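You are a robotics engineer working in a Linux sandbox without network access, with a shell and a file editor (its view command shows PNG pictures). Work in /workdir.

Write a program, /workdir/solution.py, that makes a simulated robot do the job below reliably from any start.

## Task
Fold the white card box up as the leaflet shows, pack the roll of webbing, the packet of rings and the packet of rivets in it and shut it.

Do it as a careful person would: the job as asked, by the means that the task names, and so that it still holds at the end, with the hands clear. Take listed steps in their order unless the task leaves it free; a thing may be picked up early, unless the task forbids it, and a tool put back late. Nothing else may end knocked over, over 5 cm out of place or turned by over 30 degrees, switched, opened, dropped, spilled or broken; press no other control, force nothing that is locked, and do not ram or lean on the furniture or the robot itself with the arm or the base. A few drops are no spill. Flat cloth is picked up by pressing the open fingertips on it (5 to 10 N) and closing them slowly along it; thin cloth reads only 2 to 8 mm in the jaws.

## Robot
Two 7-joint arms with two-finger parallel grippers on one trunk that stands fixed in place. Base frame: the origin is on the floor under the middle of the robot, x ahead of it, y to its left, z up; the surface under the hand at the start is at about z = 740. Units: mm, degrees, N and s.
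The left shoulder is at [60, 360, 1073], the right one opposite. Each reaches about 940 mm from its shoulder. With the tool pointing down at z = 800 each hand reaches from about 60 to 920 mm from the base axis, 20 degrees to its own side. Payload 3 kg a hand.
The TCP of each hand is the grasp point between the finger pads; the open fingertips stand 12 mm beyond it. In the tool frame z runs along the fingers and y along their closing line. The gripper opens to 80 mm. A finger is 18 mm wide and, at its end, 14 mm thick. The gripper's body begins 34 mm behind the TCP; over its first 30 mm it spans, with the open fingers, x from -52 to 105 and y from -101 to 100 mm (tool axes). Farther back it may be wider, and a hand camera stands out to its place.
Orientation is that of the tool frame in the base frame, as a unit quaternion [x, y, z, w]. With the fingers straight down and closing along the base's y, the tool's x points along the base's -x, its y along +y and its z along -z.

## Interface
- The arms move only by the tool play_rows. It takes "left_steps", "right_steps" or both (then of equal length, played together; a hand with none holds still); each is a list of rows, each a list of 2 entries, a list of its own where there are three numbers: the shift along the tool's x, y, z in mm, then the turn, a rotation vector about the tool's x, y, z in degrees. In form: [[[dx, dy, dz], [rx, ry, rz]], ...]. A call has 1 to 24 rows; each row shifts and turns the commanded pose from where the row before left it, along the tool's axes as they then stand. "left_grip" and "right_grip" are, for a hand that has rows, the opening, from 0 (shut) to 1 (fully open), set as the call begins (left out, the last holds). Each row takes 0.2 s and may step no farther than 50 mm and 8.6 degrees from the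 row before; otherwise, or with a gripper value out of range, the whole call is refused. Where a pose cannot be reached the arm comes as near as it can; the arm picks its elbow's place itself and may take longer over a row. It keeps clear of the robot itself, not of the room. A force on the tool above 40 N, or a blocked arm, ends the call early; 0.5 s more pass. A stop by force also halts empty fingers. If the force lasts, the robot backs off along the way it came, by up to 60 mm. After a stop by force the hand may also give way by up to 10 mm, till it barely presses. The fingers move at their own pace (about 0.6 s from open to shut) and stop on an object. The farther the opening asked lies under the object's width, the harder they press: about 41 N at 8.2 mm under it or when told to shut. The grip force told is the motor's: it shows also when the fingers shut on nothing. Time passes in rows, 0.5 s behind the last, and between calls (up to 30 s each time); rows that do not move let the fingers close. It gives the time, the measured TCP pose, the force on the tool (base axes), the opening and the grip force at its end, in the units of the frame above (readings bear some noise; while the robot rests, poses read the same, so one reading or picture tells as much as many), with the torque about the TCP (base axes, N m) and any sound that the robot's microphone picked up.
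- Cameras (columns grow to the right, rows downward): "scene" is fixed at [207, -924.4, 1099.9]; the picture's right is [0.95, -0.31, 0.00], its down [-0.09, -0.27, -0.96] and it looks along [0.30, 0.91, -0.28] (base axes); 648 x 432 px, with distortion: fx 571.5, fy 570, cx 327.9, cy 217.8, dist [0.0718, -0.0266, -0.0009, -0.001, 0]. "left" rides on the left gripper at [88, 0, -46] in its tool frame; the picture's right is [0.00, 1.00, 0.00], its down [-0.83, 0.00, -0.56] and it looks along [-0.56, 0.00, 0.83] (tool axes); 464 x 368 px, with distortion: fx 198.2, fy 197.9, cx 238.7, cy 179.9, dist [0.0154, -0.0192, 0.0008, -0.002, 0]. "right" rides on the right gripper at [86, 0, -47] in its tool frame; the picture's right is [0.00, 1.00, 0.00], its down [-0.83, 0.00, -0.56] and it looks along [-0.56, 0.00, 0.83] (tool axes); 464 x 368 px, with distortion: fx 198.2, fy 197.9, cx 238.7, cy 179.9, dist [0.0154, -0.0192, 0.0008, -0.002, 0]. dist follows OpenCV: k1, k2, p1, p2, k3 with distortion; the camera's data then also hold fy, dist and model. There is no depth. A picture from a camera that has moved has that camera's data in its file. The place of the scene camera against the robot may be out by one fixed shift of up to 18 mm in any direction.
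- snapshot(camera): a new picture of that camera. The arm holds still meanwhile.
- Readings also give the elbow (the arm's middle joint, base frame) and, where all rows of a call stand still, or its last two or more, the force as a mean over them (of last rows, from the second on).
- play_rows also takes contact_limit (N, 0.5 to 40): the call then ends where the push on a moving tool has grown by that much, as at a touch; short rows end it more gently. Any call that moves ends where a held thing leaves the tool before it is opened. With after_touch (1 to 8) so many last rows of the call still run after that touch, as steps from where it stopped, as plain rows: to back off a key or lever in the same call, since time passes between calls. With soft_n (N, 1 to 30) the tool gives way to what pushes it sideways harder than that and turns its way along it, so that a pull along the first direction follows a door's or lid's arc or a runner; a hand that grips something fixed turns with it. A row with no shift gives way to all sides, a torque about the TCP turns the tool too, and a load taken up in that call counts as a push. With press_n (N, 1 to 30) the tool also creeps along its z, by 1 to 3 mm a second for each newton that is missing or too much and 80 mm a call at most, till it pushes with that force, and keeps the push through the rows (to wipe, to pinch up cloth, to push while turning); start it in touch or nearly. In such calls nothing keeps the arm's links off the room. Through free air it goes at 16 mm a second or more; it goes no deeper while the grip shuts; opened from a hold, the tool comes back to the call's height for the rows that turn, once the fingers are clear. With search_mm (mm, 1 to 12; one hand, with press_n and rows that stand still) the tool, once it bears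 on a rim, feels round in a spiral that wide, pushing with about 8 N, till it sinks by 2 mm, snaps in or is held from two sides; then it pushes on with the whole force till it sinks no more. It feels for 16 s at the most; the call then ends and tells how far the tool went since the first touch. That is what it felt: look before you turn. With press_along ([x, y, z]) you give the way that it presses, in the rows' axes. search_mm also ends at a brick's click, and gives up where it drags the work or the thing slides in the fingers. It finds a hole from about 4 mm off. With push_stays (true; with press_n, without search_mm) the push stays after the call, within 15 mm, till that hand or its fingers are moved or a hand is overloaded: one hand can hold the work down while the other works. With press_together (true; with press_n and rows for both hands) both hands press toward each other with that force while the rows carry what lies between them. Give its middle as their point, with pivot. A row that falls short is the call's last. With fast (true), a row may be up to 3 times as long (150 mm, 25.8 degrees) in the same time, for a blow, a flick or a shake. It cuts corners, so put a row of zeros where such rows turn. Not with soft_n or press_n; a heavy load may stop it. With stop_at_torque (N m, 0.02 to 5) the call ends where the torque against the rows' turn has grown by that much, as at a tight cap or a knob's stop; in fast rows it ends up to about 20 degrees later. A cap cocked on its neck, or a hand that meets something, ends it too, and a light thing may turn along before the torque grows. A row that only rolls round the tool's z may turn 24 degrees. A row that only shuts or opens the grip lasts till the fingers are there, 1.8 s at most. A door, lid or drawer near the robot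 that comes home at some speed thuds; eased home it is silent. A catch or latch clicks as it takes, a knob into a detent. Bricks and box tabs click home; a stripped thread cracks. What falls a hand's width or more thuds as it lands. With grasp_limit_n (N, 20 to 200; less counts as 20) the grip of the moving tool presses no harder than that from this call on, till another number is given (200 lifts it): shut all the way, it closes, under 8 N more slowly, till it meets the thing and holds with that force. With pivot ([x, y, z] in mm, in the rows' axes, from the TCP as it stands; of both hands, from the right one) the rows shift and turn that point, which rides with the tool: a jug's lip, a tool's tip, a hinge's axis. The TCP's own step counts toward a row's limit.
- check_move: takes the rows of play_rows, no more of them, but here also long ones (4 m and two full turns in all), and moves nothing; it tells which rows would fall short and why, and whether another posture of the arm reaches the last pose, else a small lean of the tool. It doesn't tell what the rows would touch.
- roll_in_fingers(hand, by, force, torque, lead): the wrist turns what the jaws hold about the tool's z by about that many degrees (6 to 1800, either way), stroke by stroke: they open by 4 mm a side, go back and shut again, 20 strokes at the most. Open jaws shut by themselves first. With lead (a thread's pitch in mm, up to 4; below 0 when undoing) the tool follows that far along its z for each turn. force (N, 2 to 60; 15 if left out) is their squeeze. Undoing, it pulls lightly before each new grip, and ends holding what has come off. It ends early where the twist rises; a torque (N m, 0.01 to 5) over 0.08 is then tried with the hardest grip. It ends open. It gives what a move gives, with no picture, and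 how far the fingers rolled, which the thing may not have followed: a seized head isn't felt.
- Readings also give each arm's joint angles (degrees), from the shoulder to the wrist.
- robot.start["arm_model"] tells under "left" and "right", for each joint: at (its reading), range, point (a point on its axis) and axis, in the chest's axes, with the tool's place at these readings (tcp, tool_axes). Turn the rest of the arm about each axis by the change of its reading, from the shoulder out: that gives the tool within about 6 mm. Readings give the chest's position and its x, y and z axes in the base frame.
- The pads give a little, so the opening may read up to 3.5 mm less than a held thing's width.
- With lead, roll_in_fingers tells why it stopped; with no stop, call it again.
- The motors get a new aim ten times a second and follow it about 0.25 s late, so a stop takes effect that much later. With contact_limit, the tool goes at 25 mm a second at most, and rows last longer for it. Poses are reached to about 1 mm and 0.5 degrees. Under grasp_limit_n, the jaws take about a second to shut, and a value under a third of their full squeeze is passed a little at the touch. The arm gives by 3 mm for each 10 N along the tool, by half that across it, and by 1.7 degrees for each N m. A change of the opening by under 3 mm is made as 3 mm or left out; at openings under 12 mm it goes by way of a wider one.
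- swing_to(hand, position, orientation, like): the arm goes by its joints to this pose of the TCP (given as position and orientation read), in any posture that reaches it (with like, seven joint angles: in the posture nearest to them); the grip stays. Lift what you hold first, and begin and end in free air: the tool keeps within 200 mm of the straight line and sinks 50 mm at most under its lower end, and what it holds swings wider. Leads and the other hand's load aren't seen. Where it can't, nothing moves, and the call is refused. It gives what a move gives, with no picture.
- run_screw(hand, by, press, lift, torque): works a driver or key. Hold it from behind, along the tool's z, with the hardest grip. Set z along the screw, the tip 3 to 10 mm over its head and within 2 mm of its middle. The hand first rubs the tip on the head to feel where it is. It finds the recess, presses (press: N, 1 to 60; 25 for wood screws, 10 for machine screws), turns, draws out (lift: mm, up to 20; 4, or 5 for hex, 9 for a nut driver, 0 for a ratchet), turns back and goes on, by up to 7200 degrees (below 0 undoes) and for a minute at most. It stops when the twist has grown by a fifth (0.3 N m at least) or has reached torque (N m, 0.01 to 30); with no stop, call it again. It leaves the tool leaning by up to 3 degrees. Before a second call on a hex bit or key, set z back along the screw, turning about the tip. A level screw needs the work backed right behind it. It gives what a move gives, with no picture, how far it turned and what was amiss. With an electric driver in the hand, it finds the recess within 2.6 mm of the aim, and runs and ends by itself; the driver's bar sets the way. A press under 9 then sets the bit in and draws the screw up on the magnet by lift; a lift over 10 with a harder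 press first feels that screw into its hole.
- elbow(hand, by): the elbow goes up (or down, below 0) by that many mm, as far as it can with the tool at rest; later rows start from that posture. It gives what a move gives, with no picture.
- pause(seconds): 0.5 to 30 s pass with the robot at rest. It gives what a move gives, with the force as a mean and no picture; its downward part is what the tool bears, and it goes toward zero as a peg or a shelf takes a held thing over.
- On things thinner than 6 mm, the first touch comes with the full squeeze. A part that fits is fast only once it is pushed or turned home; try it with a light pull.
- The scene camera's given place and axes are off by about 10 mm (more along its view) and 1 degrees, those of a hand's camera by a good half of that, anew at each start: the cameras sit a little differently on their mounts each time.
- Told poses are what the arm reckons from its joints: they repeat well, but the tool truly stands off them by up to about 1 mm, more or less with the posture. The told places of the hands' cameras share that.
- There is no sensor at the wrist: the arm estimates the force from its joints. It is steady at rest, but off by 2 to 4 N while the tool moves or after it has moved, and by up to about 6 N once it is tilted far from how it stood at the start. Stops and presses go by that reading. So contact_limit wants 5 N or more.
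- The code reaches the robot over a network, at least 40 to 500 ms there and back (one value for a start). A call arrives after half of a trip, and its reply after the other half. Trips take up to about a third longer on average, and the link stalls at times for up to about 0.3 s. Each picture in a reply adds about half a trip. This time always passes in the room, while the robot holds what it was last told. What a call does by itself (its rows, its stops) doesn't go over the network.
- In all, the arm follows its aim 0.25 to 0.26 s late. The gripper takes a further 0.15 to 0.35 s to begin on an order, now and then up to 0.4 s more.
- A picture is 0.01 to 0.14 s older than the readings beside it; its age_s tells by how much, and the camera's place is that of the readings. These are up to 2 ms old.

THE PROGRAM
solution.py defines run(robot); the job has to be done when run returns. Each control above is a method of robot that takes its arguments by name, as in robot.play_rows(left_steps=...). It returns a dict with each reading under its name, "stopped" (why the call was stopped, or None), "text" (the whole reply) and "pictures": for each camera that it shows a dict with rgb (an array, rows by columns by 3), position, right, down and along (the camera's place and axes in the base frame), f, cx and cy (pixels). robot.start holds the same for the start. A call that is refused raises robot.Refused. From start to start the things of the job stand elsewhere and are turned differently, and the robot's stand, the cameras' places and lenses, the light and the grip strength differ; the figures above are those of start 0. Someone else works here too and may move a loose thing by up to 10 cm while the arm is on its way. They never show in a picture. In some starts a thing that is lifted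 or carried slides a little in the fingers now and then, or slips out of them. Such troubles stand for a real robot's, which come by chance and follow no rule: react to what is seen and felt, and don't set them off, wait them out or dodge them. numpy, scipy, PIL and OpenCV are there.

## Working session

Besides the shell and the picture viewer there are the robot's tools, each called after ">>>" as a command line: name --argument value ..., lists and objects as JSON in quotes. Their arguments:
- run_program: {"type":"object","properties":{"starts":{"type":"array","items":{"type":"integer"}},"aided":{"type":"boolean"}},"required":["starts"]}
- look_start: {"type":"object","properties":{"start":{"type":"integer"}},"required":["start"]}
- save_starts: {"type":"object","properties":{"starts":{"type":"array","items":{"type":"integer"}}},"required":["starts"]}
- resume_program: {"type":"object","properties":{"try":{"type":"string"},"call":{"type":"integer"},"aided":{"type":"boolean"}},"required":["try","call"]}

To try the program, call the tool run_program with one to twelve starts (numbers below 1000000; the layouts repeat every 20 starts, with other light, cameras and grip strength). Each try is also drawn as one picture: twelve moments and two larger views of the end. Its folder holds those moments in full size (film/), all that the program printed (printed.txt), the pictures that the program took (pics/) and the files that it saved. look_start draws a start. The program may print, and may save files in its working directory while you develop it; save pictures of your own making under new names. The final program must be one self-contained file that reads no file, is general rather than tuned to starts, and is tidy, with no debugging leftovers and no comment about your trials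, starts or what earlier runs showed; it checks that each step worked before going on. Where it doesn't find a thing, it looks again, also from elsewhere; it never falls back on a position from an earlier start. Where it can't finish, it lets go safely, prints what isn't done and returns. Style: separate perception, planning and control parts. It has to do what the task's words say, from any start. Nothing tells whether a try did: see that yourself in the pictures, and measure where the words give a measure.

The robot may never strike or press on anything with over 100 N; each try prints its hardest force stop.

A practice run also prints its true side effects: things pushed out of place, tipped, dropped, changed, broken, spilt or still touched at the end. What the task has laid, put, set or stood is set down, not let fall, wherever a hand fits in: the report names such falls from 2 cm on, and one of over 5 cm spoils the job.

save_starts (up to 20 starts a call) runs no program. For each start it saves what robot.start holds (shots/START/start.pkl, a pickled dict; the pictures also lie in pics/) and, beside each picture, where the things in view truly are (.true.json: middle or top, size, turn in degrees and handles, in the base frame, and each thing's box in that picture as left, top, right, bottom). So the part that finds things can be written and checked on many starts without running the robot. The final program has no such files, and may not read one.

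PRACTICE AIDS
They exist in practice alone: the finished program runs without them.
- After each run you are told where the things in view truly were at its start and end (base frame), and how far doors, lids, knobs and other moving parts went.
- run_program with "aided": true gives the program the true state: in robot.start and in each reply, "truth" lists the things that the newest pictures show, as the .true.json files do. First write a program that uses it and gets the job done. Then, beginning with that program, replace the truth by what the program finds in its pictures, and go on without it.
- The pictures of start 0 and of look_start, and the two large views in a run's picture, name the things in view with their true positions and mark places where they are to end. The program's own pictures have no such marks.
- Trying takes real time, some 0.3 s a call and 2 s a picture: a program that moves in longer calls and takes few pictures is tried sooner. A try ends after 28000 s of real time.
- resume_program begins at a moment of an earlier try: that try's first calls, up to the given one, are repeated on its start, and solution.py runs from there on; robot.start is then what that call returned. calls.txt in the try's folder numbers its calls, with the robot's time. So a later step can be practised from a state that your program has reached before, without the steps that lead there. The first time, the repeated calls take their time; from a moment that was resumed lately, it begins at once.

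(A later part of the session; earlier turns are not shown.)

```bash
cd /workdir && cat src/e_control.py src/g_run.py dev/d1.py dev/build.sh dev/lg.sh
```

```text
# ======================================================================================
# Control
# ======================================================================================

class Stopped(Trouble):
    """A move ended early; `rest` holds, for each hand, the poses that it did not reach."""

    def __init__(self, reason, rest):
        super().__init__(reason)
        self.rest = rest


class Rig:
    """The two arms and their cameras, in the work frame."""

    def __init__(self, robot):
        self.robot = robot
        self.reply = robot.start
        self.mirror = 1
        self.mounts = {hand: np.zeros(7) for hand in HANDS}
        self.aim = {hand: np.r_[0, 0, 0, 180.0, 0, 0] for hand in HANDS}
        self.bearing_down = {}
        self.inexact = set()
        self.clicks = 0
        self.headroom = TRAVEL_HEIGHT
        if "left_position" in self.reply:
            self._lose_aim(HANDS)

    # ---- readings

    def arm(self, hand):
        return hand if self.mirror > 0 else other(hand)

    @property
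    def flip(self):
        return np.diag([1.0, self.mirror, 1.0])

    def reading(self, hand, name):
        return self.reply[f"{self.arm(hand)}_{name}"]

    def measured(self, hand):
        place = self.flip @ self.reading(hand, "position") - [0, 0, TABLE_Z]
        axes = self.flip @ Rotation.from_quat(self.reading(hand, "orientation")).as_matrix() @ self.flip
        back = -axes[:, 2]
        slant = np.hypot(*back[:2])
        lean = back[:2] / max(slant, 1e-9) * np.degrees(np.arctan2(slant, back[2]))
        turn = bearing(rotation([-lean[1], lean[0], 0]).T @ axes[:, 0])
        return np.r_[place, self.aim[hand][3] + wrap(turn - self.aim[hand][3]), lean]

    def lag(self, hand):
        """How far the hand stands off its aim: the arm is a spring, so this tells what it meets."""
        return (self.measured(hand) - self.aim[hand])[:3]

    def load(self, hand):
        return self.reading(hand, "wrist_force")[2]

    def gap(self, hand):
        return self.reading(hand, "finger_gap")

    def holds_something(self, hand):
        return self.gap(hand) > 10 and self.reading(hand, "gripper_force") > 10

    def lowest_tip(self, hand):
        pose = self.measured(hand)
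        return min(tool_point(pose, np.array([x, y, 12.0]))[2] for x in (-9, 9) for y in (-14, 14))

    def look(self, hand):
        arm = self.arm(hand)
        picture = self._ask(self.robot.snapshot, camera=arm)["pictures"][arm]
        return View(picture, self.measured(hand), self.gap(hand), self.mirror, self.mounts[arm])

    def mirror_frame(self):
        self.mirror = -self.mirror
        self.aim = {hand: self.aim[other(hand)] * [1, -1, 1, -1, 1, -1] + [0, 0, 0, 360, 0, 0] for hand in HANDS}
        self.inexact = {other(hand) for hand in self.inexact}

    # ---- moving

    def _lose_aim(self, hands):
        self.inexact |= set(hands)
        for hand in hands:
            self.aim[hand] = self.measured(hand)

    def _ask(self, method, **arguments):
        try:
            reply = method(**arguments)
        except self.robot.Refused as refusal:
            raise Trouble(f"refused: {refusal}") from refusal
        self.clicks += sum(line.count("click") for line in reply["text"].splitlines() if "heard" in line)
        return reply

    def _call(self, method, **arguments):
        self.reply = self._ask(method, **arguments)

    def wait(self, seconds):
        if seconds:
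            self._call(self.robot.pause, seconds=seconds)

    def _swing(self, hand, like):
        pose = self.aim[hand]
        self._call(self.robot.swing_to, hand=self.arm(hand), like=[float(angle) for angle in like],
                   position=(self.flip @ pose[:3] + [0, 0, TABLE_Z]).tolist(),
                   orientation=Rotation.from_matrix(self.flip @ attitude(pose) @ self.flip).as_quat().tolist())
        self.inexact.discard(hand)

    def fix_aim(self, hand):
        """Rows are relative; after a stop, tell the arm its pose outright so that both agree on it."""
        if hand in self.inexact:
            self._swing(hand, self.reading(hand, "joint angles"))

    def straighten(self, hand):
        """An elbow that has wandered sideways would bring the forearms together: stand it upright again."""
        for _ in range(3):
            joints = self.reading(hand, "joint angles")
            self._swing(hand, [0, joints[1], 0, joints[3], 0, joints[5], 0])
            if abs(self.reading(hand, "joint angles")[4]) < 8:
                break

    def spread_elbow(self, hand, drop):
        """Swing the elbow out and down, which turns the forearm away from the other hand."""
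        joints = np.array(self.reading(hand, "joint angles"))
        self._swing(hand, joints + (20 - joints[2]) * np.array([-1, 0, 1, 0, 0, 0, 0]))
        self._call(self.robot.elbow, hand=self.arm(hand), by=-drop)
        self._swing(hand, self.reading(hand, "joint angles"))

    def _rows(self, start, poses):
        rows = []
        for pose in poses:
            axes = attitude(start)
            turn = Rotation.from_matrix(self.flip @ axes.T @ attitude(pose) @ self.flip).as_rotvec(degrees=True)
            rows.append([(self.flip @ axes.T @ (pose - start)[:3]).tolist(), turn.tolist()])
            start = pose
        return rows

    def play(self, ways, gaps=None, mm=40.0, degrees=8.3, **options):
        """Take the hands through their poses together; raises Stopped where that ends early."""
        dense = densify([[self.aim[hand], *way] for hand, way in ways.items()], mm, degrees)
        dense = densify([[self.aim[hand], *(uncramped(hand, pose) for pose in way)] for hand, way in zip(ways, dense)], 48, 8.9)
        ways = dict(zip(ways, dense))
        for first in range(0, dense.shape[1], 24):
            arguments = dict(options)
            for hand, way in ways.items():
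                arguments[self.arm(hand) + "_steps"] = self._rows(self.aim[hand], way[first:first + 24])
                if (gaps or {}).get(hand) is not None:
                    arguments[self.arm(hand) + "_grip"] = float(np.clip(gaps[hand] / WIDE_OPEN, 0, 1))
            self._call(self.robot.play_rows, **arguments)
            for hand, way in ways.items():
                self.aim[hand] = way[first:first + 24][-1]
            short = re.search(r".*short by.*", self.reply["text"])
            if self.reply["stopped"] or short:
                reason = str(self.reply["stopped"] or short.group())
                self._lose_aim(HANDS if self.reply["stopped"] else ways)
                row = re.search(r"row (\d+)", reason)
                done = first + (int(row.group(1)) - 1 if row else 0)
                raise Stopped(reason, {hand: way[done:] for hand, way in ways.items()})

    def move(self, hand, way, gap=None, **options):
        self.play({hand: way}, {hand: gap}, **options)

    def grip(self, hand, gap, rows=5, **options):
        self.move(hand, [self.aim[hand]] * rows, gap, **options)

    def work(self, hand, way, gap=None, **options):
        """A move in touch with the card.  A jolt stops and slackens both arms: press anew and go on."""
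        for _ in range(2):
            try:
                return self.move(hand, way, gap, **options)
            except Stopped as stop:
                way = stop.rest[hand]
                holder = other(hand)
                if holder in self.bearing_down:
                    self.move(holder, [self.bearing_down[holder]], mm=2)
        return self.move(hand, way, gap, **options)

    def touch(self, hand, way, force, gap=None):
        """Move gently till something is met; tells whether it was."""
        try:
            self.move(hand, way, gap, mm=3, contact_limit=force)
        except Stopped:
            return True
        return False

    def skim(self, hand, pose_at, floor, height):
        """Bring the fingertips down to this height over the floor, as measured.  Gives the aim that it took."""
        aim = height
        for _ in range(6):
            self.work(hand, [pose_at(aim)], mm=0.5)
            excess = self.lowest_tip(hand) - floor - height
            if excess < 0.1:
                break
            aim -= min(0.6, excess + 0.2)
        return aim

    def travel(self, hand, goal, gap=None, height=0.0):
        """Up, across and down to a pose."""
        height = max(height, self.headroom)
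        if hand in self.inexact:
            self.move(hand, [at_height(self.aim[hand], max(height, self.aim[hand][2]))])
            self.fix_aim(hand)
        start = self.aim[hand]
        if gap is not None or not np.allclose(start, goal, atol=0.01):
            self.move(hand, [at_height(start, max(height, start[2])), at_height(goal, max(height, goal[2])), goal], gap)

    def bear_down(self, hand, prop, frame):
        """Press the fingertips on the card and leave them there."""
        if prop.elbow_drop:
            self.travel(hand, at_height(prop.over(frame, 0), TRAVEL_HEIGHT), prop.gap)
            self.spread_elbow(hand, prop.elbow_drop)
        self.travel(hand, prop.over(frame, 6), prop.gap)
        self.bearing_down[hand] = prop.aim(hand, frame)
        self.work(hand, [prop.over(frame, 0.5), self.bearing_down[hand]], mm=2)
        if not 0.25 * prop.depth < self.lag(hand)[2] < prop.depth + 5:
            raise Trouble("the fingers do not bear on the card")

    def let_up(self, hand):
        """Back out along the fingers."""
        self.bearing_down.pop(hand, None)
        return shifted(self.aim[hand], -14 * attitude(self.aim[hand])[:, 2])

    def lift_off(self, hand):
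        clear = self.let_up(hand)
        if self.aim[hand][2] < TRAVEL_HEIGHT - 1:
            self.work(hand, [clear, at_height(clear, max(TRAVEL_HEIGHT, clear[2]))])


def steps(job):
    """The job in order.  Before each step the box is brought to the place for that work, unless it lies there."""
    def at(station, action, *arguments):
        return lambda: (job.settle(job.stations[station]), action(*arguments))

    return [
        ("finding the box", job.find_work),
        ("drawing the box within reach", job.draw_in_blank),
        ("folding the near side", job.fold_first_side),
        ("folding the far side", at(FAR_TRAY_WORK, job.fold, FAR_SIDE)),
        *((f"turning the {ear_name(sign, end)} in", at(station, job.fold_ear, sign, end))
          for sign, station in ((FAR, FAR_TRAY_WORK), (NEAR, NEAR_WORK)) for end in (FRONT, BACK)),
        ("locking the front wall", at(NEAR_WORK, job.fold_front)),
        ("folding the far wing", at(FAR_WING_WORK, job.fold, FAR_WING)),
        ("folding the near wing", at(NEAR_WORK, job.fold, NEAR_WING)),
        ("folding the flap", at(NEAR_WORK, job.fold, FLAP)),
        *((f"packing the {goods.name}", at(NEAR_WORK, job.pack, goods)) for goods in GOODS),
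        ("checking the packing", job.check_packing),
        ("shutting the lid", at(NEAR_WORK, job.shut)),
    ]


def run(robot):
    job = Job(robot)
    plan = steps(job)
    for number, (_, action) in enumerate(plan):
        try:
            action()
        except (GiveUp, Trouble) as failure:
            print(f"Gave up: {failure}.  Not done: {', '.join(name for name, _ in plan[number:])}.")
            break
    else:
        print("The box is folded, packed and shut.")
    job.withdraw()
PEEK=0
def run(robot):
    j=begin(robot); plan=steps(j)
    for name,action in plan[globals().get('FIRST',0):]:
        note('==',name); t=time.time()
        try: action()
        except (GiveUp,Trouble) as e: say('END',name,type(e).__name__,e); break
        if name.startswith('finding'): checkpoint(j); f=j.box.frame; note('found',np.array([f.x,f.y,f.yaw]),[(w.x,w.y,w.yaw) for w in j.stations.values()],'mirror',j.rig.mirror)
    else: say('DONE')
    j.withdraw()
#!/bin/bash
# build.sh [driver.py [checkpoint.pkl [first step]]]
cd /workdir; cat src/[a-g]_*.py > solution.py
if [ -n "$1" ]; then cat dev/harness.py dev/dl.py >> solution.py
 if [ -n "$2" ]; then python3 - "$2" >> solution.py <<'P'
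import sys,pickle,zlib,base64,re
c=pickle.load(open(sys.argv[1],'rb')); c['n']=int(re.findall(r'c(\d+)\.pkl',sys.argv[1])[0])
print('STATE=',base64.b64encode(zlib.compress(pickle.dumps(c))))
P
 fi
 [ -n "$3" ] && echo "FIRST=$3" >> solution.py
 cat dev/$1 >> solution.py
fi
python3 -m py_compile solution.py
#!/bin/bash
cd /workdir; for d in $(ls -d runs/* | tail -${1:-1}); do echo "== $d"; grep -v -e straighten -e '  ->' $d/log.txt; done
```

```bash
cd /workdir && sed -n 1,330p src/f_job.py
```

```text
# ======================================================================================
# The job
# ======================================================================================

def succeeds(what, action):
    try:
        action()
    except Trouble as trouble:
        print(f"{what}: {trouble}")
        return False
    return True


class Job:
    def __init__(self, robot):
        self.rig = Rig(robot)
        self.box = None
        self.site = None
        self.stations = {}
        self.doubted = None
        self.is_shut = False
        self.places = {}
        self.packed = set()

    def persist(self, what, done, act, recover, tries=4):
        """Act, draw back and look, till the looks tell that it is done."""
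        for _ in range(tries):
            if done():
                return
            if not succeeds(what, act) or not done():
                if not any(succeeds(what, recover) for _ in range(3)):
                    break
        if not done():
            raise GiveUp(f"no success in {what}")

    # ---- looking

    def survey_views(self, x):
        rig = self.rig
        goals = {hand: Frame().pose([x, 300 * outward(hand), 380], 180, (12, 0)) for hand in HANDS}
        rig.play({hand: [at_height(rig.aim[hand], max(rig.aim[hand][2], 300)), goals[hand]] for hand in HANDS},
                 {hand: WIDE_OPEN for hand in HANDS})
        return [rig.look(hand) for hand in HANDS]

    def survey(self):
        """Find the blank, learn how the cameras sit from views all round it, and map the table."""
        rig = self.rig
        for hand in HANDS:
            rig.fix_aim(hand)
            rig.mounts[hand][:] = 0
        views = []
        for x in SURVEY_XS:
            views += self.survey_views(x)
            box = find_box(views) if len(views) > 2 else None
            if box:
                break
        else:
            raise Trouble("the flat box is not to be seen")
        if abs(box.frame.yaw) > 90:
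            rig.mirror_frame()
            for view in views:
                view.mirror()
            box = Box(Frame(box.frame.x, -box.frame.y, wrap(180 - box.frame.yaw)))

        middle = np.clip(box.frame.to_work([0, 70]), [400, -120], [600, 120])
        for hand in HANDS:
            rig.move(other(hand), [Frame().pose([450, -460 * outward(hand), 330], 180)])
            for turn in (90, 0) if hand == LEFT else (270, 360):
                ahead = np.array([cos(turn), sin(turn)]) * (0 if turn % 180 == 0 else 50)
                rig.move(hand, [view_pose(middle + ahead, turn, 290)])
                views.append(rig.look(hand))
            rig.move(hand, [Frame().pose([450, 460 * outward(hand), 330], 180)])
        box, agreed = fit_box(views, box, mounts=list(rig.mounts.values()), reaches=(12, 7, 3, 2))
        if agreed < 0.6:
            raise Trouble("the pictures of the flat box disagree")
        self.box = box
        self.note_goods(views)
        self.site = Site(views, box, list(self.places.values()))
        self.stations = choose_stations(self.site)

    def find_work(self):
        self.persist("finding the flat box", lambda: self.site is not None, self.survey, lambda: None, tries=3)

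    def note_goods(self, views):
        for goods in GOODS:
            seen = [s for s in (find_goods(view, goods) for view in views) if s]
            if seen:
                self.places[goods] = min(seen, key=lambda s: s.misfit)

    def search(self, goods):
        """Look into the box and over the table for a thing whose place is not known."""
        if goods not in self.places:
            self.note_goods([self.view_from_above(0, CLOSE_VIEW_HEIGHT)])
        for x in SURVEY_XS:
            if goods not in self.places:
                self.stand_back()
                self.note_goods(self.survey_views(x))
        if goods not in self.places:
            raise Trouble(f"the {goods.name} is not to be seen")

    def rest(self, hand):
        rig = self.rig
        if hand in rig.inexact or not np.allclose(rig.aim[hand], rest_pose(hand)):
            rig.lift_off(hand)
            rig.travel(hand, rest_pose(hand))
            rig.straighten(hand)

    def stand_back(self):
        for hand in sorted(HANDS, key=lambda hand: -self.rig.aim[hand][0]):
            self.rest(hand)

    def withdraw(self):
        """Leave with the hands clear of the work."""
        if self.stations:
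            any(succeeds("drawing the hands back", self.stand_back) for _ in range(3))

    def view_from_above(self, y, height=VIEW_HEIGHT):
        rig, frame = self.rig, self.box.frame
        place = frame.to_work([-10, y])
        hand = LEFT if place[1] > 0 else RIGHT
        self.stand_back()
        rig.travel(hand, view_pose(np.minimum(place, [620, 1e3]), 180 + frame.yaw, height), height=height)
        return rig.look(hand)

    def inspect(self, y=0.0, unknowns=()):
        """See where the box lies and how the given creases stand; if need be from elsewhere."""
        for shift, height in ((0, VIEW_HEIGHT), (110, VIEW_HEIGHT + 70), (-110, VIEW_HEIGHT + 70)):
            view = self.view_from_above(y + shift, height)
            box = track_box(view, self.box, unknowns)
            if box:
                self.box = box
                return self.note_goods([view])
        raise Trouble("the box is not to be seen")

    def inspect_crease(self, crease, guesses):
        """Seen from its hinge's side, a panel raised a little looks like a flat one: then look from beyond its edge."""
        self.inspect(np.clip(crease.hinge.y, -20, 230), [guesses])
        if sum(map(self.box.angle, guesses[0].keys() & {crease.name, *FRONT_CREASES})) < 45:
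            x, y = self.box.frame.carry(crease.hinge).to_work([crease.depth + 80, 0])
            self.stand_back()
            pose = view_pose([np.clip(x, 230, 760), y], turn_for(crease.hand, 0 if x > 560 else 180), VIEW_HEIGHT)
            self.rig.travel(crease.hand, pose, height=VIEW_HEIGHT)
            self.box = track_box(self.rig.look(crease.hand), self.box, [guesses]) or self.box
            note('second look', {k: round(self.box.angle(k)) for k in guesses[0]})

    def confirm_box(self, hand):
        """Make sure that nobody has moved the box.  A doubt that the next look from above does not bear out is dropped."""
        frame, doubted, self.doubted = self.box.frame, self.doubted, None
        if doubted is None or frame.distance(doubted) > 4:
            seen, agreed = fit_box([self.rig.look(hand)], self.box, reaches=(6, 3))
            note('approach', round(agreed, 2), seen.frame.origin - frame.origin, round(seen.frame.yaw - frame.yaw, 1))
            if agreed < (0.2 if self.rig.holds_something(hand) else 0.35) or frame.distance(seen.frame) > 5:
                self.doubted = frame
                raise Trouble("the box seems to have moved")

    def approach(self, hand, pose, gap):
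        self.stand_back()
        self.rig.travel(hand, at_height(pose, TRAVEL_HEIGHT), gap)
        self.confirm_box(hand)

    def hold(self, hand, prop):
        self.approach(hand, prop.over(self.box.frame, 0), prop.gap)
        self.rig.bear_down(hand, prop, self.box.frame)

    # ---- the goods

    def obstacles(self, goods):
        """What stands up from the table beside this thing."""
        raised = [corners for corners in self.box.slabs().values() if corners[..., 2].max() > 10]
        return raised + [sighting.corners() for neighbour, sighting in self.places.items() if neighbour is not goods]

    def pick(self, goods):
        """Look closely, take the thing across its width and make sure of it.  Gives the hand and the sighting."""
        rig = self.rig
        self.search(goods)
        sighting = self.places.pop(goods)
        self.packed.discard(goods)
        hand = hand_for(sighting.frame)
        self.rest(other(hand))
        for _ in range(3):
            turn, opening = plan_grasp(self.site, hand, sighting, self.obstacles(goods))
            rig.travel(hand, Frame().pose(np.r_[sighting.frame.origin[:2], TRAVEL_HEIGHT], turn), WIDE_OPEN)
            before, sighting = sighting, find_goods(rig.look(hand), goods)
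            if sighting is None:
                raise Trouble(f"the {goods.name} is no longer there")
            if sighting.frame.distance(before.frame) < 15:
                break
        if not sighting.goods.round:
            turn += wrap(sighting.frame.yaw - turn, 180)
        floor = CARD if within_walls(self.box, sighting.frame.origin) else 0.0

        def pose(z):
            return Frame().pose(np.r_[sighting.frame.origin[:2], floor + z], turn)

        rig.move(hand, [pose(TRAVEL_HEIGHT - 30)], opening)
        rig.move(hand, [pose(max(WALL_TOP if floor else 0, sighting.goods.height) + 12)])
        if rig.touch(hand, [pose(grasp_height(sighting.goods))], 12):
            raise Trouble(f"the fingers came down on something beside the {goods.name}")
        rig.grip(hand, 0, rows=6)
        note('picked', goods.name, rig.gap(hand), sighting.goods.width, sighting.frame, round(sighting.misfit, 1))
        if abs(rig.gap(hand) + 1 - sighting.goods.width) > 5:
            rig.grip(hand, opening)
            raise Trouble(f"the fingers missed the {goods.name}")
        return hand, sighting

    def let_go(self, hand, goods):
        """Open the fingers.  The roll's soft rim may cling to one, so the hand rises a little and looks."""
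        rig, pose, width = self.rig, self.rig.aim[hand], self.rig.gap(hand)
        if not goods.round:
            return rig.grip(hand, width + 11)
        for turn in (15, -15, 30, -30):
            rig.grip(hand, WIDE_OPEN)
            before = rig.look(hand)
            rig.move(hand, [shifted(pose, [0, 0, 16])], mm=8)
            if not rides_along(goods, before, rig.look(hand)):
                return
            rig.move(hand, [pose, pose + [0, 0, 0, turn, 0, 0]], mm=4)
            rig.grip(hand, width + 2)
        raise GiveUp(f"the {goods.name} clings to a finger")

    def set_down(self, hand, goods, goal):
        """Lower the thing till it bears, wherever it now sits in the fingers, and let go."""
        self.rig.move(hand, [shifted(goal, [0, 0, 13])], mm=15)
        self.rig.touch(hand, [shifted(goal, [0, 0, -1.5])], 7)
        self.let_go(hand, goods)

    def transfer(self, goods, choose_goal, before_lowering=None):
        """Carry a thing to a pose.  If that goes wrong while it is still held, it is put back."""
        rig = self.rig
        hand, sighting = self.pick(goods)
        start, goal = rig.aim[hand], choose_goal(hand, sighting)
        if within_walls(self.box, start) and within_walls(self.box, goal) and abs(goal[3] - start[3]) < 25:
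            way = [shifted(pose, [0, 0, 26]) for pose in (start, goal)]
        else:
            way = plan_carry(self.site, start, goal, self.obstacles(goods), sighting.goods.radius)
        try:
            rig.move(hand, way, mm=20)
            if abs(rig.gap(hand) + 1 - sighting.goods.width) > 5:
                raise Trouble(f"the {goods.name} has slipped out")
            if before_lowering:
                before_lowering(hand)
            self.set_down(hand, goods, goal)
        except Trouble:
            if rig.holds_something(hand):
                rig.travel(hand, shifted(start, [0, 0, 20]))
                self.set_down(hand, goods, start)
            raise
        rig.lift_off(hand)
        self.note_goods([rig.look(hand)])

    def park(self, goods, ground):
        def spot(hand, sighting):
            place = choose_parking(self.site, sighting, ground, self.obstacles(goods))
            return Frame().pose(place + [0, 0, grasp_height(sighting.goods)], self.rig.aim[hand][3])

        self.transfer(goods, spot)

    def clear_ground(self, frames, more=()):
        ground = needed_ground(frames, self.stations.values()) + list(more)

        def aside(goods):
            sighting = self.places.get(goods)
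            return goods in self.packed or (sighting is not None and not in_the_way(self.site, sighting, ground))

        def look_again(goods):
            self.stand_back()
            self.search(goods)

        for goods in GOODS:
            self.persist(f"moving the {goods.name} aside", lambda: aside(goods),
                         lambda: self.park(goods, ground), lambda: look_again(goods))

    def is_packed(self, goods):
        """It has to lie well in the box, and to have been set down there rather than lost from the fingers."""
        return goods in self.packed and goods in self.places and well_packed(self.box, self.places[goods])

    def pack(self, goods):
        def berth(hand, sighting):
            return self.box.frame.pose(goods.berth.origin + [0, 0, CARD + grasp_height(sighting.goods)], 180)

        def put_in():
            self.transfer(goods, berth, self.confirm_box)
            self.packed.add(goods)

        self.persist(f"packing the {goods.name}", lambda: self.is_packed(goods), put_in, self.inspect, tries=8)

    def check_packing(self):
        """A last look into the box before the lid hides what is in it."""
        self.places.clear()
        for goods in GOODS:
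            self.search(goods)
            self.pack(goods)

    # ---- the blank

    def push(self, goal):
        rig, push = self.rig, Push(self.box.frame, goal)
        self.clear_ground(push.places(), [push.fingers()])
        self.approach(push.hand, push.pose(-10, 0), WIDE_OPEN)
        rig.travel(push.hand, push.pose(-10, 6))
        z = rig.skim(push.hand, lambda height: push.pose(-10, height), 0.0, 1.4)
        self.box = Box(push.places()[-1])
        rig.move(push.hand, [push.pose(np.linalg.norm(push.shift), z)], mm=6)
        rig.move(push.hand, [push.pose(np.linalg.norm(push.shift) - 5, z + 8)])

    def draw_in_blank(self):
        goal = choose_first_place(self.site, self.box.frame)
        note('first place', goal)
        self.persist("pushing the flat box within reach", lambda: self.box.frame.distance(goal) < 18,
                     lambda: self.push(goal), lambda: self.inspect(60), tries=6)
        self.clear_ground([self.box.frame])

    def slide(self, place):
        """Take the box by its near side wall and slide it to a place."""
        rig = self.rig
        frames = plan_slide(self.site, self.box.frame, place)
        self.clear_ground(frames)
        hand = hand_for(Frame(y=frames[0].y + frames[-1].y))
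        grips = [wall_grip(hand, frame) for frame in frames]
        self.approach(hand, grips[0], 44)
        rig.travel(hand, grips[0])
        try:
            rig.grip(hand, 0, rows=6, grasp_limit_n=20)
            if rig.gap(hand) < 1:
                raise Trouble("the fingers missed the side wall")
            self.box = replace(self.box, frame=place)
            rig.move(hand, [shifted(grip, [0, 0, 1.5]) for grip in grips] + grips[-1:], mm=8, degrees=2)
        finally:
```

```bash
cd /workdir && sed -n 330,570p src/f_job.py
```

```text
        finally:
            rig.grip(hand, 44, grasp_limit_n=200)

    def settle(self, place):
        def placed():
            frame = self.box.frame
            return frame.distance(place) < 15 and abs(frame.yaw - place.yaw) < 4

        self.persist("sliding the box into place", placed, lambda: self.slide(place), self.inspect)
        self.clear_ground([self.box.frame])

    # ---- folding

    def take_stand(self, crease, pose, gap):
        """One hand holds the card, the other comes to a pose; the one that the other's forearm passes over goes first."""
        if crease.holder.elbow_drop:
            self.approach(crease.hand, pose, gap)
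            self.rig.travel(crease.hand, pose, gap)
            self.rig.bear_down(other(crease.hand), crease.holder, self.box.frame)
        else:
            self.hold(other(crease.hand), crease.holder)
            self.rig.travel(crease.hand, pose, gap)

    def bite(self, crease, angle):
        """Feel for the flat panel's top and edge, and lift it by that edge.  Gives its hinge as felt."""
        rig, hand, depth = self.rig, crease.hand, crease.depth
        above = 8 + depth * sin(max(angle, 0))
        hinge = self.box.frame.carry(crease.hinge)

        def pose(reach, z):
            return bite_pose(crease, hinge, reach, z)

        self.take_stand(crease, pose(depth - 18, above), 0)
        rig.work(hand, [pose(depth - 18, 0.3)], mm=2)
        hinge = replace(hinge, z=rig.lowest_tip(hand) - CARD + 0.2)
        if abs(hinge.z) > 2.2:
            raise Trouble(f"the {crease.name} does not lie where it was seen")
        rig.move(hand, [pose(depth - 18, above), pose(depth + 4, above), pose(depth + 4, 2.4)], mm=10)
        z = rig.skim(hand, lambda height: pose(depth + 3, height), hinge.z, 0.9)
        rig.work(hand, [pose(depth - BITE, (z + 0.8) / 2)], mm=1.5)
        resisted = (rig.lag(hand) @ hinge.axes)[0]
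        note(f'bite {crease.name} dz {hinge.z:.2f} z {z:.1f} then {rig.lowest_tip(hand) - hinge.z:.1f} resisted {resisted:.1f}')
        if not 1.5 < resisted < BITE + 3:
            raise Trouble(f"the fingers did not meet the edge of the {crease.name}")
        hinge = hinge.carry(Frame(resisted - BITE + BITE_GIVE))
        arc, away = plan_bite(crease, hinge)
        rig.move(hand, arc)
        left = rig.lag(hand) @ hinge.axes @ [cos(crease.bite_to), 0, sin(crease.bite_to)]
        note(f'   left {left:.1f}')
        rig.work(hand, away, mm=10)
        if left < 1.5:
            raise Trouble(f"the {crease.name} slipped off the finger")
        return hinge

    def stroke(self, crease, peak):
        rig, hand, angle = self.rig, crease.hand, self.box.angle(crease.name)
        hinge = self.bite(crease, angle) if angle < BITE_BELOW else self.box.frame.carry(crease.hinge)
        way_in, over, way_out = plan_stroke(crease, hinge, angle, peak)
        if angle >= BITE_BELOW:
            self.take_stand(crease, way_in[0], 0)
        rig.move(hand, way_in)
        rig.work(hand, over)
        peek('peak')
        rig.wait(crease.dwell)
        rig.work(hand, way_out)

    def fold(self, crease):
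        name, (least, most) = crease.name, crease.rest
        peaks = []

        def act():
            angle = self.box.angle(name)
            peak = min(peaks[-1] + least + 2 - angle, 172) if peaks and angle > least - 15 else crease.peak
            self.stroke(crease, peak)
            peaks.append(peak)

        ears = family([name])[1:]
        guesses = [{name: a, **{ear: min(0, 150 - 2 * a) for ear in ears}} for a in range(0, 104, 3)]
        self.persist(f"folding the {name}", lambda: self.box.angle(name) >= least, act,
                     lambda: self.inspect_crease(crease, guesses))

    def fold_first_side(self):
        self.fold(first_crease(self.box.frame))

    def sweep_ear(self, sign, end):
        rig, hand = self.rig, EAR_HAND[end]
        self.hold(other(hand), EAR_HOLDER[end])
        way_in, sweep = plan_ear(self.box.frame, sign, end)
        rig.travel(hand, way_in[0], WIDE_OPEN)
        rig.move(hand, way_in[1:])
        rig.work(hand, sweep, mm=25)

    def fold_ear(self, sign, end):
        name = ear_name(sign, end)
        unknowns = [[{part(sign, "side"): a} for a in range(66, 94, 3)], [{name: a} for a in range(-32, 112, 4)]]
        self.persist(f"turning the {name} in", lambda: self.box.angle(name) >= EAR_REST,
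                     lambda: self.sweep_ear(sign, end), lambda: self.inspect(0, unknowns))

    def press_rim(self, roll, pinch):
        """The palm presses the rim down and the fingers pinch the tabs over their slots.  The card yields slowly."""
        rig, depth = self.rig, 9.0
        rig.work(RIGHT, [rig.aim[RIGHT]] * 3, 15)
        rig.work(RIGHT, [roll.astride(0)], mm=4)
        rig.work(RIGHT, [roll.astride(depth)], mm=2)
        for turn, force in enumerate((28, 29.5, 31, 32.5, 34, 35, 35, 35)):
            while rig.load(RIGHT) < force and depth < 19 and not self.latched():
                depth += np.clip((force - rig.load(RIGHT)) / 2.8, 0.6, 2)
                rig.work(RIGHT, [roll.astride(depth)], mm=0.7)
            if turn == 0:
                rig.work(RIGHT, [roll.astride(depth)] * 7, pinch)
            elif not self.latched():
                rig.wait(5)
            fine(f'latch {depth:.1f}')
            if self.latched():
                break
            roll.centre(rig.lag(RIGHT))
            rig.work(RIGHT, [roll.astride(depth)], mm=0.7)
        rig.work(RIGHT, [roll.astride(depth - 8)], mm=3)

    def latched(self):
        return self.rig.clicks >= 2

    def latch(self, roll):
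        for pose, gap in roll.pinching():
            self.rig.work(RIGHT, [(self.rig.aim[RIGHT] + pose) / 2, pose, pose], gap)
        pinch = DOUBLE_WALL - 1.5
        for _ in range(2):
            self.press_rim(roll, pinch)
            if self.latched():
                return
            pinch += np.clip(DOUBLE_WALL - self.rig.gap(RIGHT), -2, 1)
        raise Trouble("the tabs do not click home")

    def front_stands(self):
        return self.box.angle("front wall") > 80 and self.box.angle("rim") > 35

    def roll_front(self):
        rig, frame = self.rig, self.box.frame
        raised = sum(map(self.box.angle, FRONT_CREASES))
        roll = FrontRoll(self.bite(INNER_WALL, raised) if raised < BITE_BELOW else frame.carry(INNER_WALL.hinge))
        if self.front_stands():
            way = roll.straddling()
        else:
            way = roll.raising() + roll.rolling() if raised < 135 else roll.catching()
            rig.clicks = 0
        if raised >= BITE_BELOW:
            self.take_stand(INNER_WALL, at_height(way[0], TRAVEL_HEIGHT + 10), roll.GAP)
        rig.move(RIGHT, way[:1], roll.GAP)
        rig.move(RIGHT, way[1:2])
        try:
            rig.work(RIGHT, way[2:], mm=4)
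            fine('rolled')
            if rig.lag(RIGHT)[2] < 0.8 and not self.front_stands():
                raise Trouble("the inner wall is not under the finger")
            self.latch(roll)
        finally:
            rig.work(RIGHT, [rig.aim[RIGHT]] * 5, WIDE_OPEN)

    def fold_front(self):
        guesses = [dict(zip(FRONT_CREASES, angles)) for angles in FRONT_STATES]
        self.persist("locking the front wall", lambda: self.front_stands() and self.latched(),
                     self.roll_front, lambda: self.inspect_crease(INNER_WALL, guesses))
        self.box = self.box.bent({**guesses[-1], FAR_SIDE.name: 89, NEAR_SIDE.name: 89})

    def lid_angle(self):
        return sum(map(self.box.angle, LID_CREASES))

    def lift_lid(self):
        """Bend the back wall's crease by the flap, so that the lid stays up far enough to get behind it."""
        rig, way = self.rig, LidWay(self.box)
        start = max(0.0, way.slope)
        self.approach(LEFT, way.flap_grip(start), 44)
        rig.bear_down(RIGHT, RIM_HOLDER, self.box.frame)
        rig.travel(LEFT, way.flap_grip(start, 60))
        rig.move(LEFT, [way.flap_grip(start)], mm=10)
        try:
            rig.grip(LEFT, 0, rows=6, grasp_limit_n=20)
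            if not 0.8 < rig.gap(LEFT) < 6:
                raise Trouble("the fingers missed the flap")
            rig.move(LEFT, [way.flap_grip(angle) for angle in np.linspace(start, way.LIFT, 20)])
            peek('top')
            rig.wait(10)
            rig.move(LEFT, [way.flap_grip(angle) for angle in np.linspace(way.LIFT, 22, 11)])
        finally:
            rig.grip(LEFT, 30, grasp_limit_n=200)
        rig.move(LEFT, [way.flap_grip(22, 70)], mm=12)

    def lay_lid_over(self, way):
        """One hand holds the box by its rim while the other brings the lid over; then it steers the flap in."""
        rig = self.rig
        rig.bear_down(RIGHT, RIM_HOLDER, self.box.frame)
        raising = way.raising()
        rig.travel(LEFT, raising[0], 0, LID_HEADROOM)
        rig.work(LEFT, raising[1:], mm=7)
        peek('raised')
        rig.work(RIGHT, [rig.let_up(RIGHT), way.tucking(-108)], mm=8)
        rig.work(LEFT, way.lowering(52, 72))
        peek('72')
        rig.work(RIGHT, [way.tucking(-71.5)], mm=4)
        peek('pushed')
        rig.work(LEFT, way.lowering(72, 78.5))
        peek('tucked')
        rig.move(RIGHT, [way.tucking(-125)], mm=10)

    def close_lid(self):
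        rig, way = self.rig, LidWay(self.box)
        self.stand_back()
        try:
            if self.lid_angle() < 165:
                self.lay_lid_over(way)
            else:
                rig.travel(LEFT, way.pushing(90, 78.5, 89), 0)
            for pose in way.lowering(78.5, 93):
                rig.work(LEFT, [pose])
                if rig.lag(LEFT)[2] > 5:
                    raise Trouble("something keeps the lid from going down")
            peek('down')
            rig.wait(20)
            rig.move(LEFT, [shifted(rig.aim[LEFT], [0, 0, 30])], mm=4)
        finally:
            rig.headroom = LID_HEADROOM

    def inspect_lid(self):
        self.inspect(60, [[dict(zip(LID_CREASES, angles)) for angles in LID_STATES]])

    def check_shut(self):
        """A lid that looks shut from high up is looked at again from close by."""
        shut = fit_shut(self.view_from_above(0), self.box)
        self.is_shut = bool(shut and fit_shut(self.view_from_above(0, CLOSE_VIEW_HEIGHT), shut))
        peek('lid seen')
        if not self.is_shut:
            self.inspect_lid()

    def shut(self):
        self.persist("lifting the lid", lambda: LidWay(self.box).slope > 8, self.lift_lid, self.inspect_lid)
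        self.persist("shutting the lid", lambda: self.is_shut, self.close_lid, self.check_shut)
```

```bash
cd /workdir && cat dev/harness.py dev/dl.py dev/sub.py; cp -r src src_bak_2225; bash dev/build.sh d1.py && echo built
```

```text
# ---- development harness
import pickle, time
np.set_printoptions(precision=1, suppress=True, linewidth=200)
AB={'ls':'side','rs':'side','lfe':'front ear','rfe':'front ear','lbe':'back ear','rbe':'back ear','llw':'wing','rlw':'wing','fw':'front wall','wt':'rim','iw':'inner wall','bw':'back wall','l':'lid','lf':'flap'}
class Spy:
    def __init__(s,robot): s.r=robot; s.start=robot.start; s.Refused=robot.Refused; s.n=0; s.T={}; s.fresh={}; s.pic=None; s.note(robot.start); s.log=open('log.txt','w'); s.tr=open('trace.txt','w'); s.old={}
    def note(s,rep):
        t=rep.get('truth')
        if t:
            s.fresh={x['name']:x for x in (t.get('things',t) if isinstance(t,dict) else t)}; s.T.update(s.fresh)
    def __getattr__(s,k):
        def call(**a):
            rep=getattr(s.r,k)(**a); s.n+=1; s.note(rep)
            if 'left_elbow' in rep:
                import traceback; st=[f.name for f in traceback.extract_stack() if f.name not in('call','_call','_ask','play','move','<lambda>','persist','<module>','run','run_path','_run_code','_run_module_code','_run_module_as_main','succeeds')]
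                print(s.n,k,'/'.join(st[-2:]),*[f"| {h[0]} p{np.round(rep[h+'_position']).astype(int)-[0,0,740]} q{np.round(rep[h+'_joint angles']).astype(int)} e{np.round(rep[h+'_elbow']).astype(int)-[0,0,740]}" for h in HANDS],file=s.tr,flush=True)
            if k=='snapshot': s.pic=rep['pictures'][a['camera']]
            if rep.get('stopped') and 'contact_limit' not in a or 'short by' in rep['text']:
                import traceback; st=[f.name for f in traceback.extract_stack() if f.name not in('call','_call','_ask','play','move','<lambda>','persist','<module>','run','run_path','_run_code','_run_module_code','_run_module_as_main')]
                m=re.search(r'.*short by.*',rep['text']); say(f'[{s.n}] STOP',st[-3:],str(rep['stopped'] or m.group())[:140])
            for l in rep['text'].splitlines():
                if 'leant' in l or 'thud' in l: say(f'[{s.n}]',l)
            return rep
        return call
def say(*a):
    print(*a)
def note(*a):
    print(f'[{SPY.n}]',*a,file=SPY.log,flush=True)
def truth_angles(m):
    out={}
    for n,t in SPY.fresh.items():
        if n.startswith('white card box ') and 'now' in t:
            ab=''.join(w[0] for w in n[15:].split()); name=AB[ab]
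            if name in('side','front ear','back ear','wing'): name=part((1 if ab[0]=='r' else -1)*m,name)
            out[name]=t['now']
    return out
def truth_frame(m):
    t=SPY.fresh.get('white card box')
    return t and Frame(t['centre'][0],t['centre'][1]*m,wrap(t['yaw']*m,180))
def short(d): return ' '.join(''.join(w[0] for w in k.split())+{'flap':'p','wing':'g'}.get(k.split()[-1],'')+f'={v:.0f}' for k,v in d.items())
def peek(tag=''):
    if not globals().get('PEEK',1): return
    SPY.snapshot(camera='scene'); a={k:round(v) for k,v in truth_angles(JOB.rig.mirror).items()}; f=truth_frame(JOB.rig.mirror)
    note('  peek',tag,short({k:v for k,v in a.items() if SPY.old.get(k,0)!=v}),f and f'box {f.x:.0f} {f.y:.0f} {f.yaw:.0f}',*[f'{h[0]} lag{JOB.rig.lag(h)} F{np.array(JOB.rig.reading(h,"wrist_force"))}' for h in HANDS if JOB.rig.aim[h][2]<100]); SPY.old.update(a)
_look=Rig.look
def look(s,hand):
    v=_look(s,hand); a=s.arm(hand)
    pickle.dump(dict(pic=SPY.pic,pose=s.measured(hand),gap=s.gap(hand),mirror=s.mirror,arm=a,mount=s.mounts[a].copy(),truth=SPY.fresh,angles=truth_angles(s.mirror),
                     box=JOB.box and (JOB.box.frame.x,JOB.box.frame.y,JOB.box.frame.yaw,JOB.box.angles)),open(f'v{SPY.n:03d}.pkl','wb'))
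    return v
Rig.look=look
_inspect=Job.inspect
def inspect(s,*a,**k):
    before=s.box.angles; old=dict(SPY.old); v=_inspect(s,*a,**k); f=s.box.frame; t=truth_frame(s.rig.mirror); A=truth_angles(s.rig.mirror); SPY.old.update({k:round(v) for k,v in A.items()})
    note(f'inspect t={s.rig.reply["time"]:.0f} box {f.x:.1f} {f.y:.1f} {f.yaw:.1f}',t and f'err {f.x-t.x:.1f} {f.y-t.y:.1f} {f.yaw-t.yaw:.1f}','| est',short({k:v for k,v in s.box.angles.items() if before.get(k)!=v}),'| true',short({k:v for k,v in A.items() if abs(v-old.get(k,0))>1.5}))
    if s.packed: note('    goods',*[f'{g.name[-6:]} {s.box.frame.to_local(p.frame.origin)[:2]} {wrap(p.frame.yaw-f.yaw,180):.0f} h{p.goods.height} m{p.misfit:.1f}' for g,p in s.places.items()])
    checkpoint(s); return v
Job.inspect=inspect
def checkpoint(s):
    pickle.dump(dict(mirror=s.rig.mirror,mounts=s.rig.mounts,aim=s.rig.aim,packed=[GOODS.index(g) for g in s.packed],box=(s.box.frame.x,s.box.frame.y,s.box.frame.yaw,s.box.angles),
        loose={GOODS.index(g):(v.frame.x,v.frame.y,v.frame.yaw) for g,v in s.places.items()},
        site=s.site and (s.site._room.clip(-120,250).astype(np.float16),s.site._support.clip(-120,250).astype(np.float16))),open(f'c{SPY.n:03d}.pkl','wb'))
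def begin(robot):
    global SPY,JOB
    SPY=Spy(robot); JOB=j=Job(SPY)
    if 'STATE' in globals():
        import base64,zlib; c=pickle.loads(zlib.decompress(base64.b64decode(STATE))); SPY.n=c['n']
        j.rig.mirror=c['mirror']; j.rig.mounts=c['mounts']; j.rig.aim=c['aim']; j.rig.inexact=set(); j.box=Box(Frame(*c['box'][:3]),c['box'][3])
        j.packed={GOODS[i] for i in c.get('packed',[])}
        j.places={GOODS[i]:Sighting(GOODS[i],Frame(*v),1) for i,v in c['loose'].items()}
        j.site=Site.__new__(Site); j.site.map=TableMap([]); j.site._room,j.site._support=[x.astype(float) for x in c['site']]; j.stations=choose_stations(j.site)
        if 'left_position' not in robot.start: j.rig.reply=robot.pause(seconds=.5); SPY.n+=1
    return j
def fine(tag=''):
    rig=JOB.rig; SPY.snapshot(camera='scene'); a=truth_angles(rig.mirror); f,r,i=[a.get(k,np.nan) for k in('front wall','rim','inner wall')]
    t=51*heading(f)+7*heading(f+r)+53*heading(f+r+i); b=SPY.fresh.get('white card box',{})
    note(f'{tag:14s} fw {f:.1f} r {r:.1f} iw {i:.1f} tab {-t[0]:.1f} {t[1]+1.4:.1f} s {a.get("near side",0):.0f} {a.get("far side",0):.0f} tilt {b.get("tilt")} gap {rig.gap(RIGHT)} g {rig.reading(RIGHT,"gripper_force")} clicks {rig.clicks}',
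         *[f'{h[0]} lag{rig.lag(h)} F{np.array(rig.reading(h,"wrist_force"))}' for h in HANDS if rig.aim[h][2]<100])
def sub(f,a,b,n=1):
    s=open(f).read(); assert s.count(a)>=1,(f,a); open(f,'w').write(s.replace(a,b) if n==0 else s.replace(a,b,n))
def between(f,a,b,new):
    s=open(f).read(); i=s.index(a); k=s.index(b,i+1) if b else len(s); open(f,'w').write(s[:i]+new+s[k:])
A,B,V,P,C,J,G=['/workdir/src/'+n+'.py' for n in('a_base','b_model','c_percept','d_plan','e_control','f_job','g_run')]
built
```

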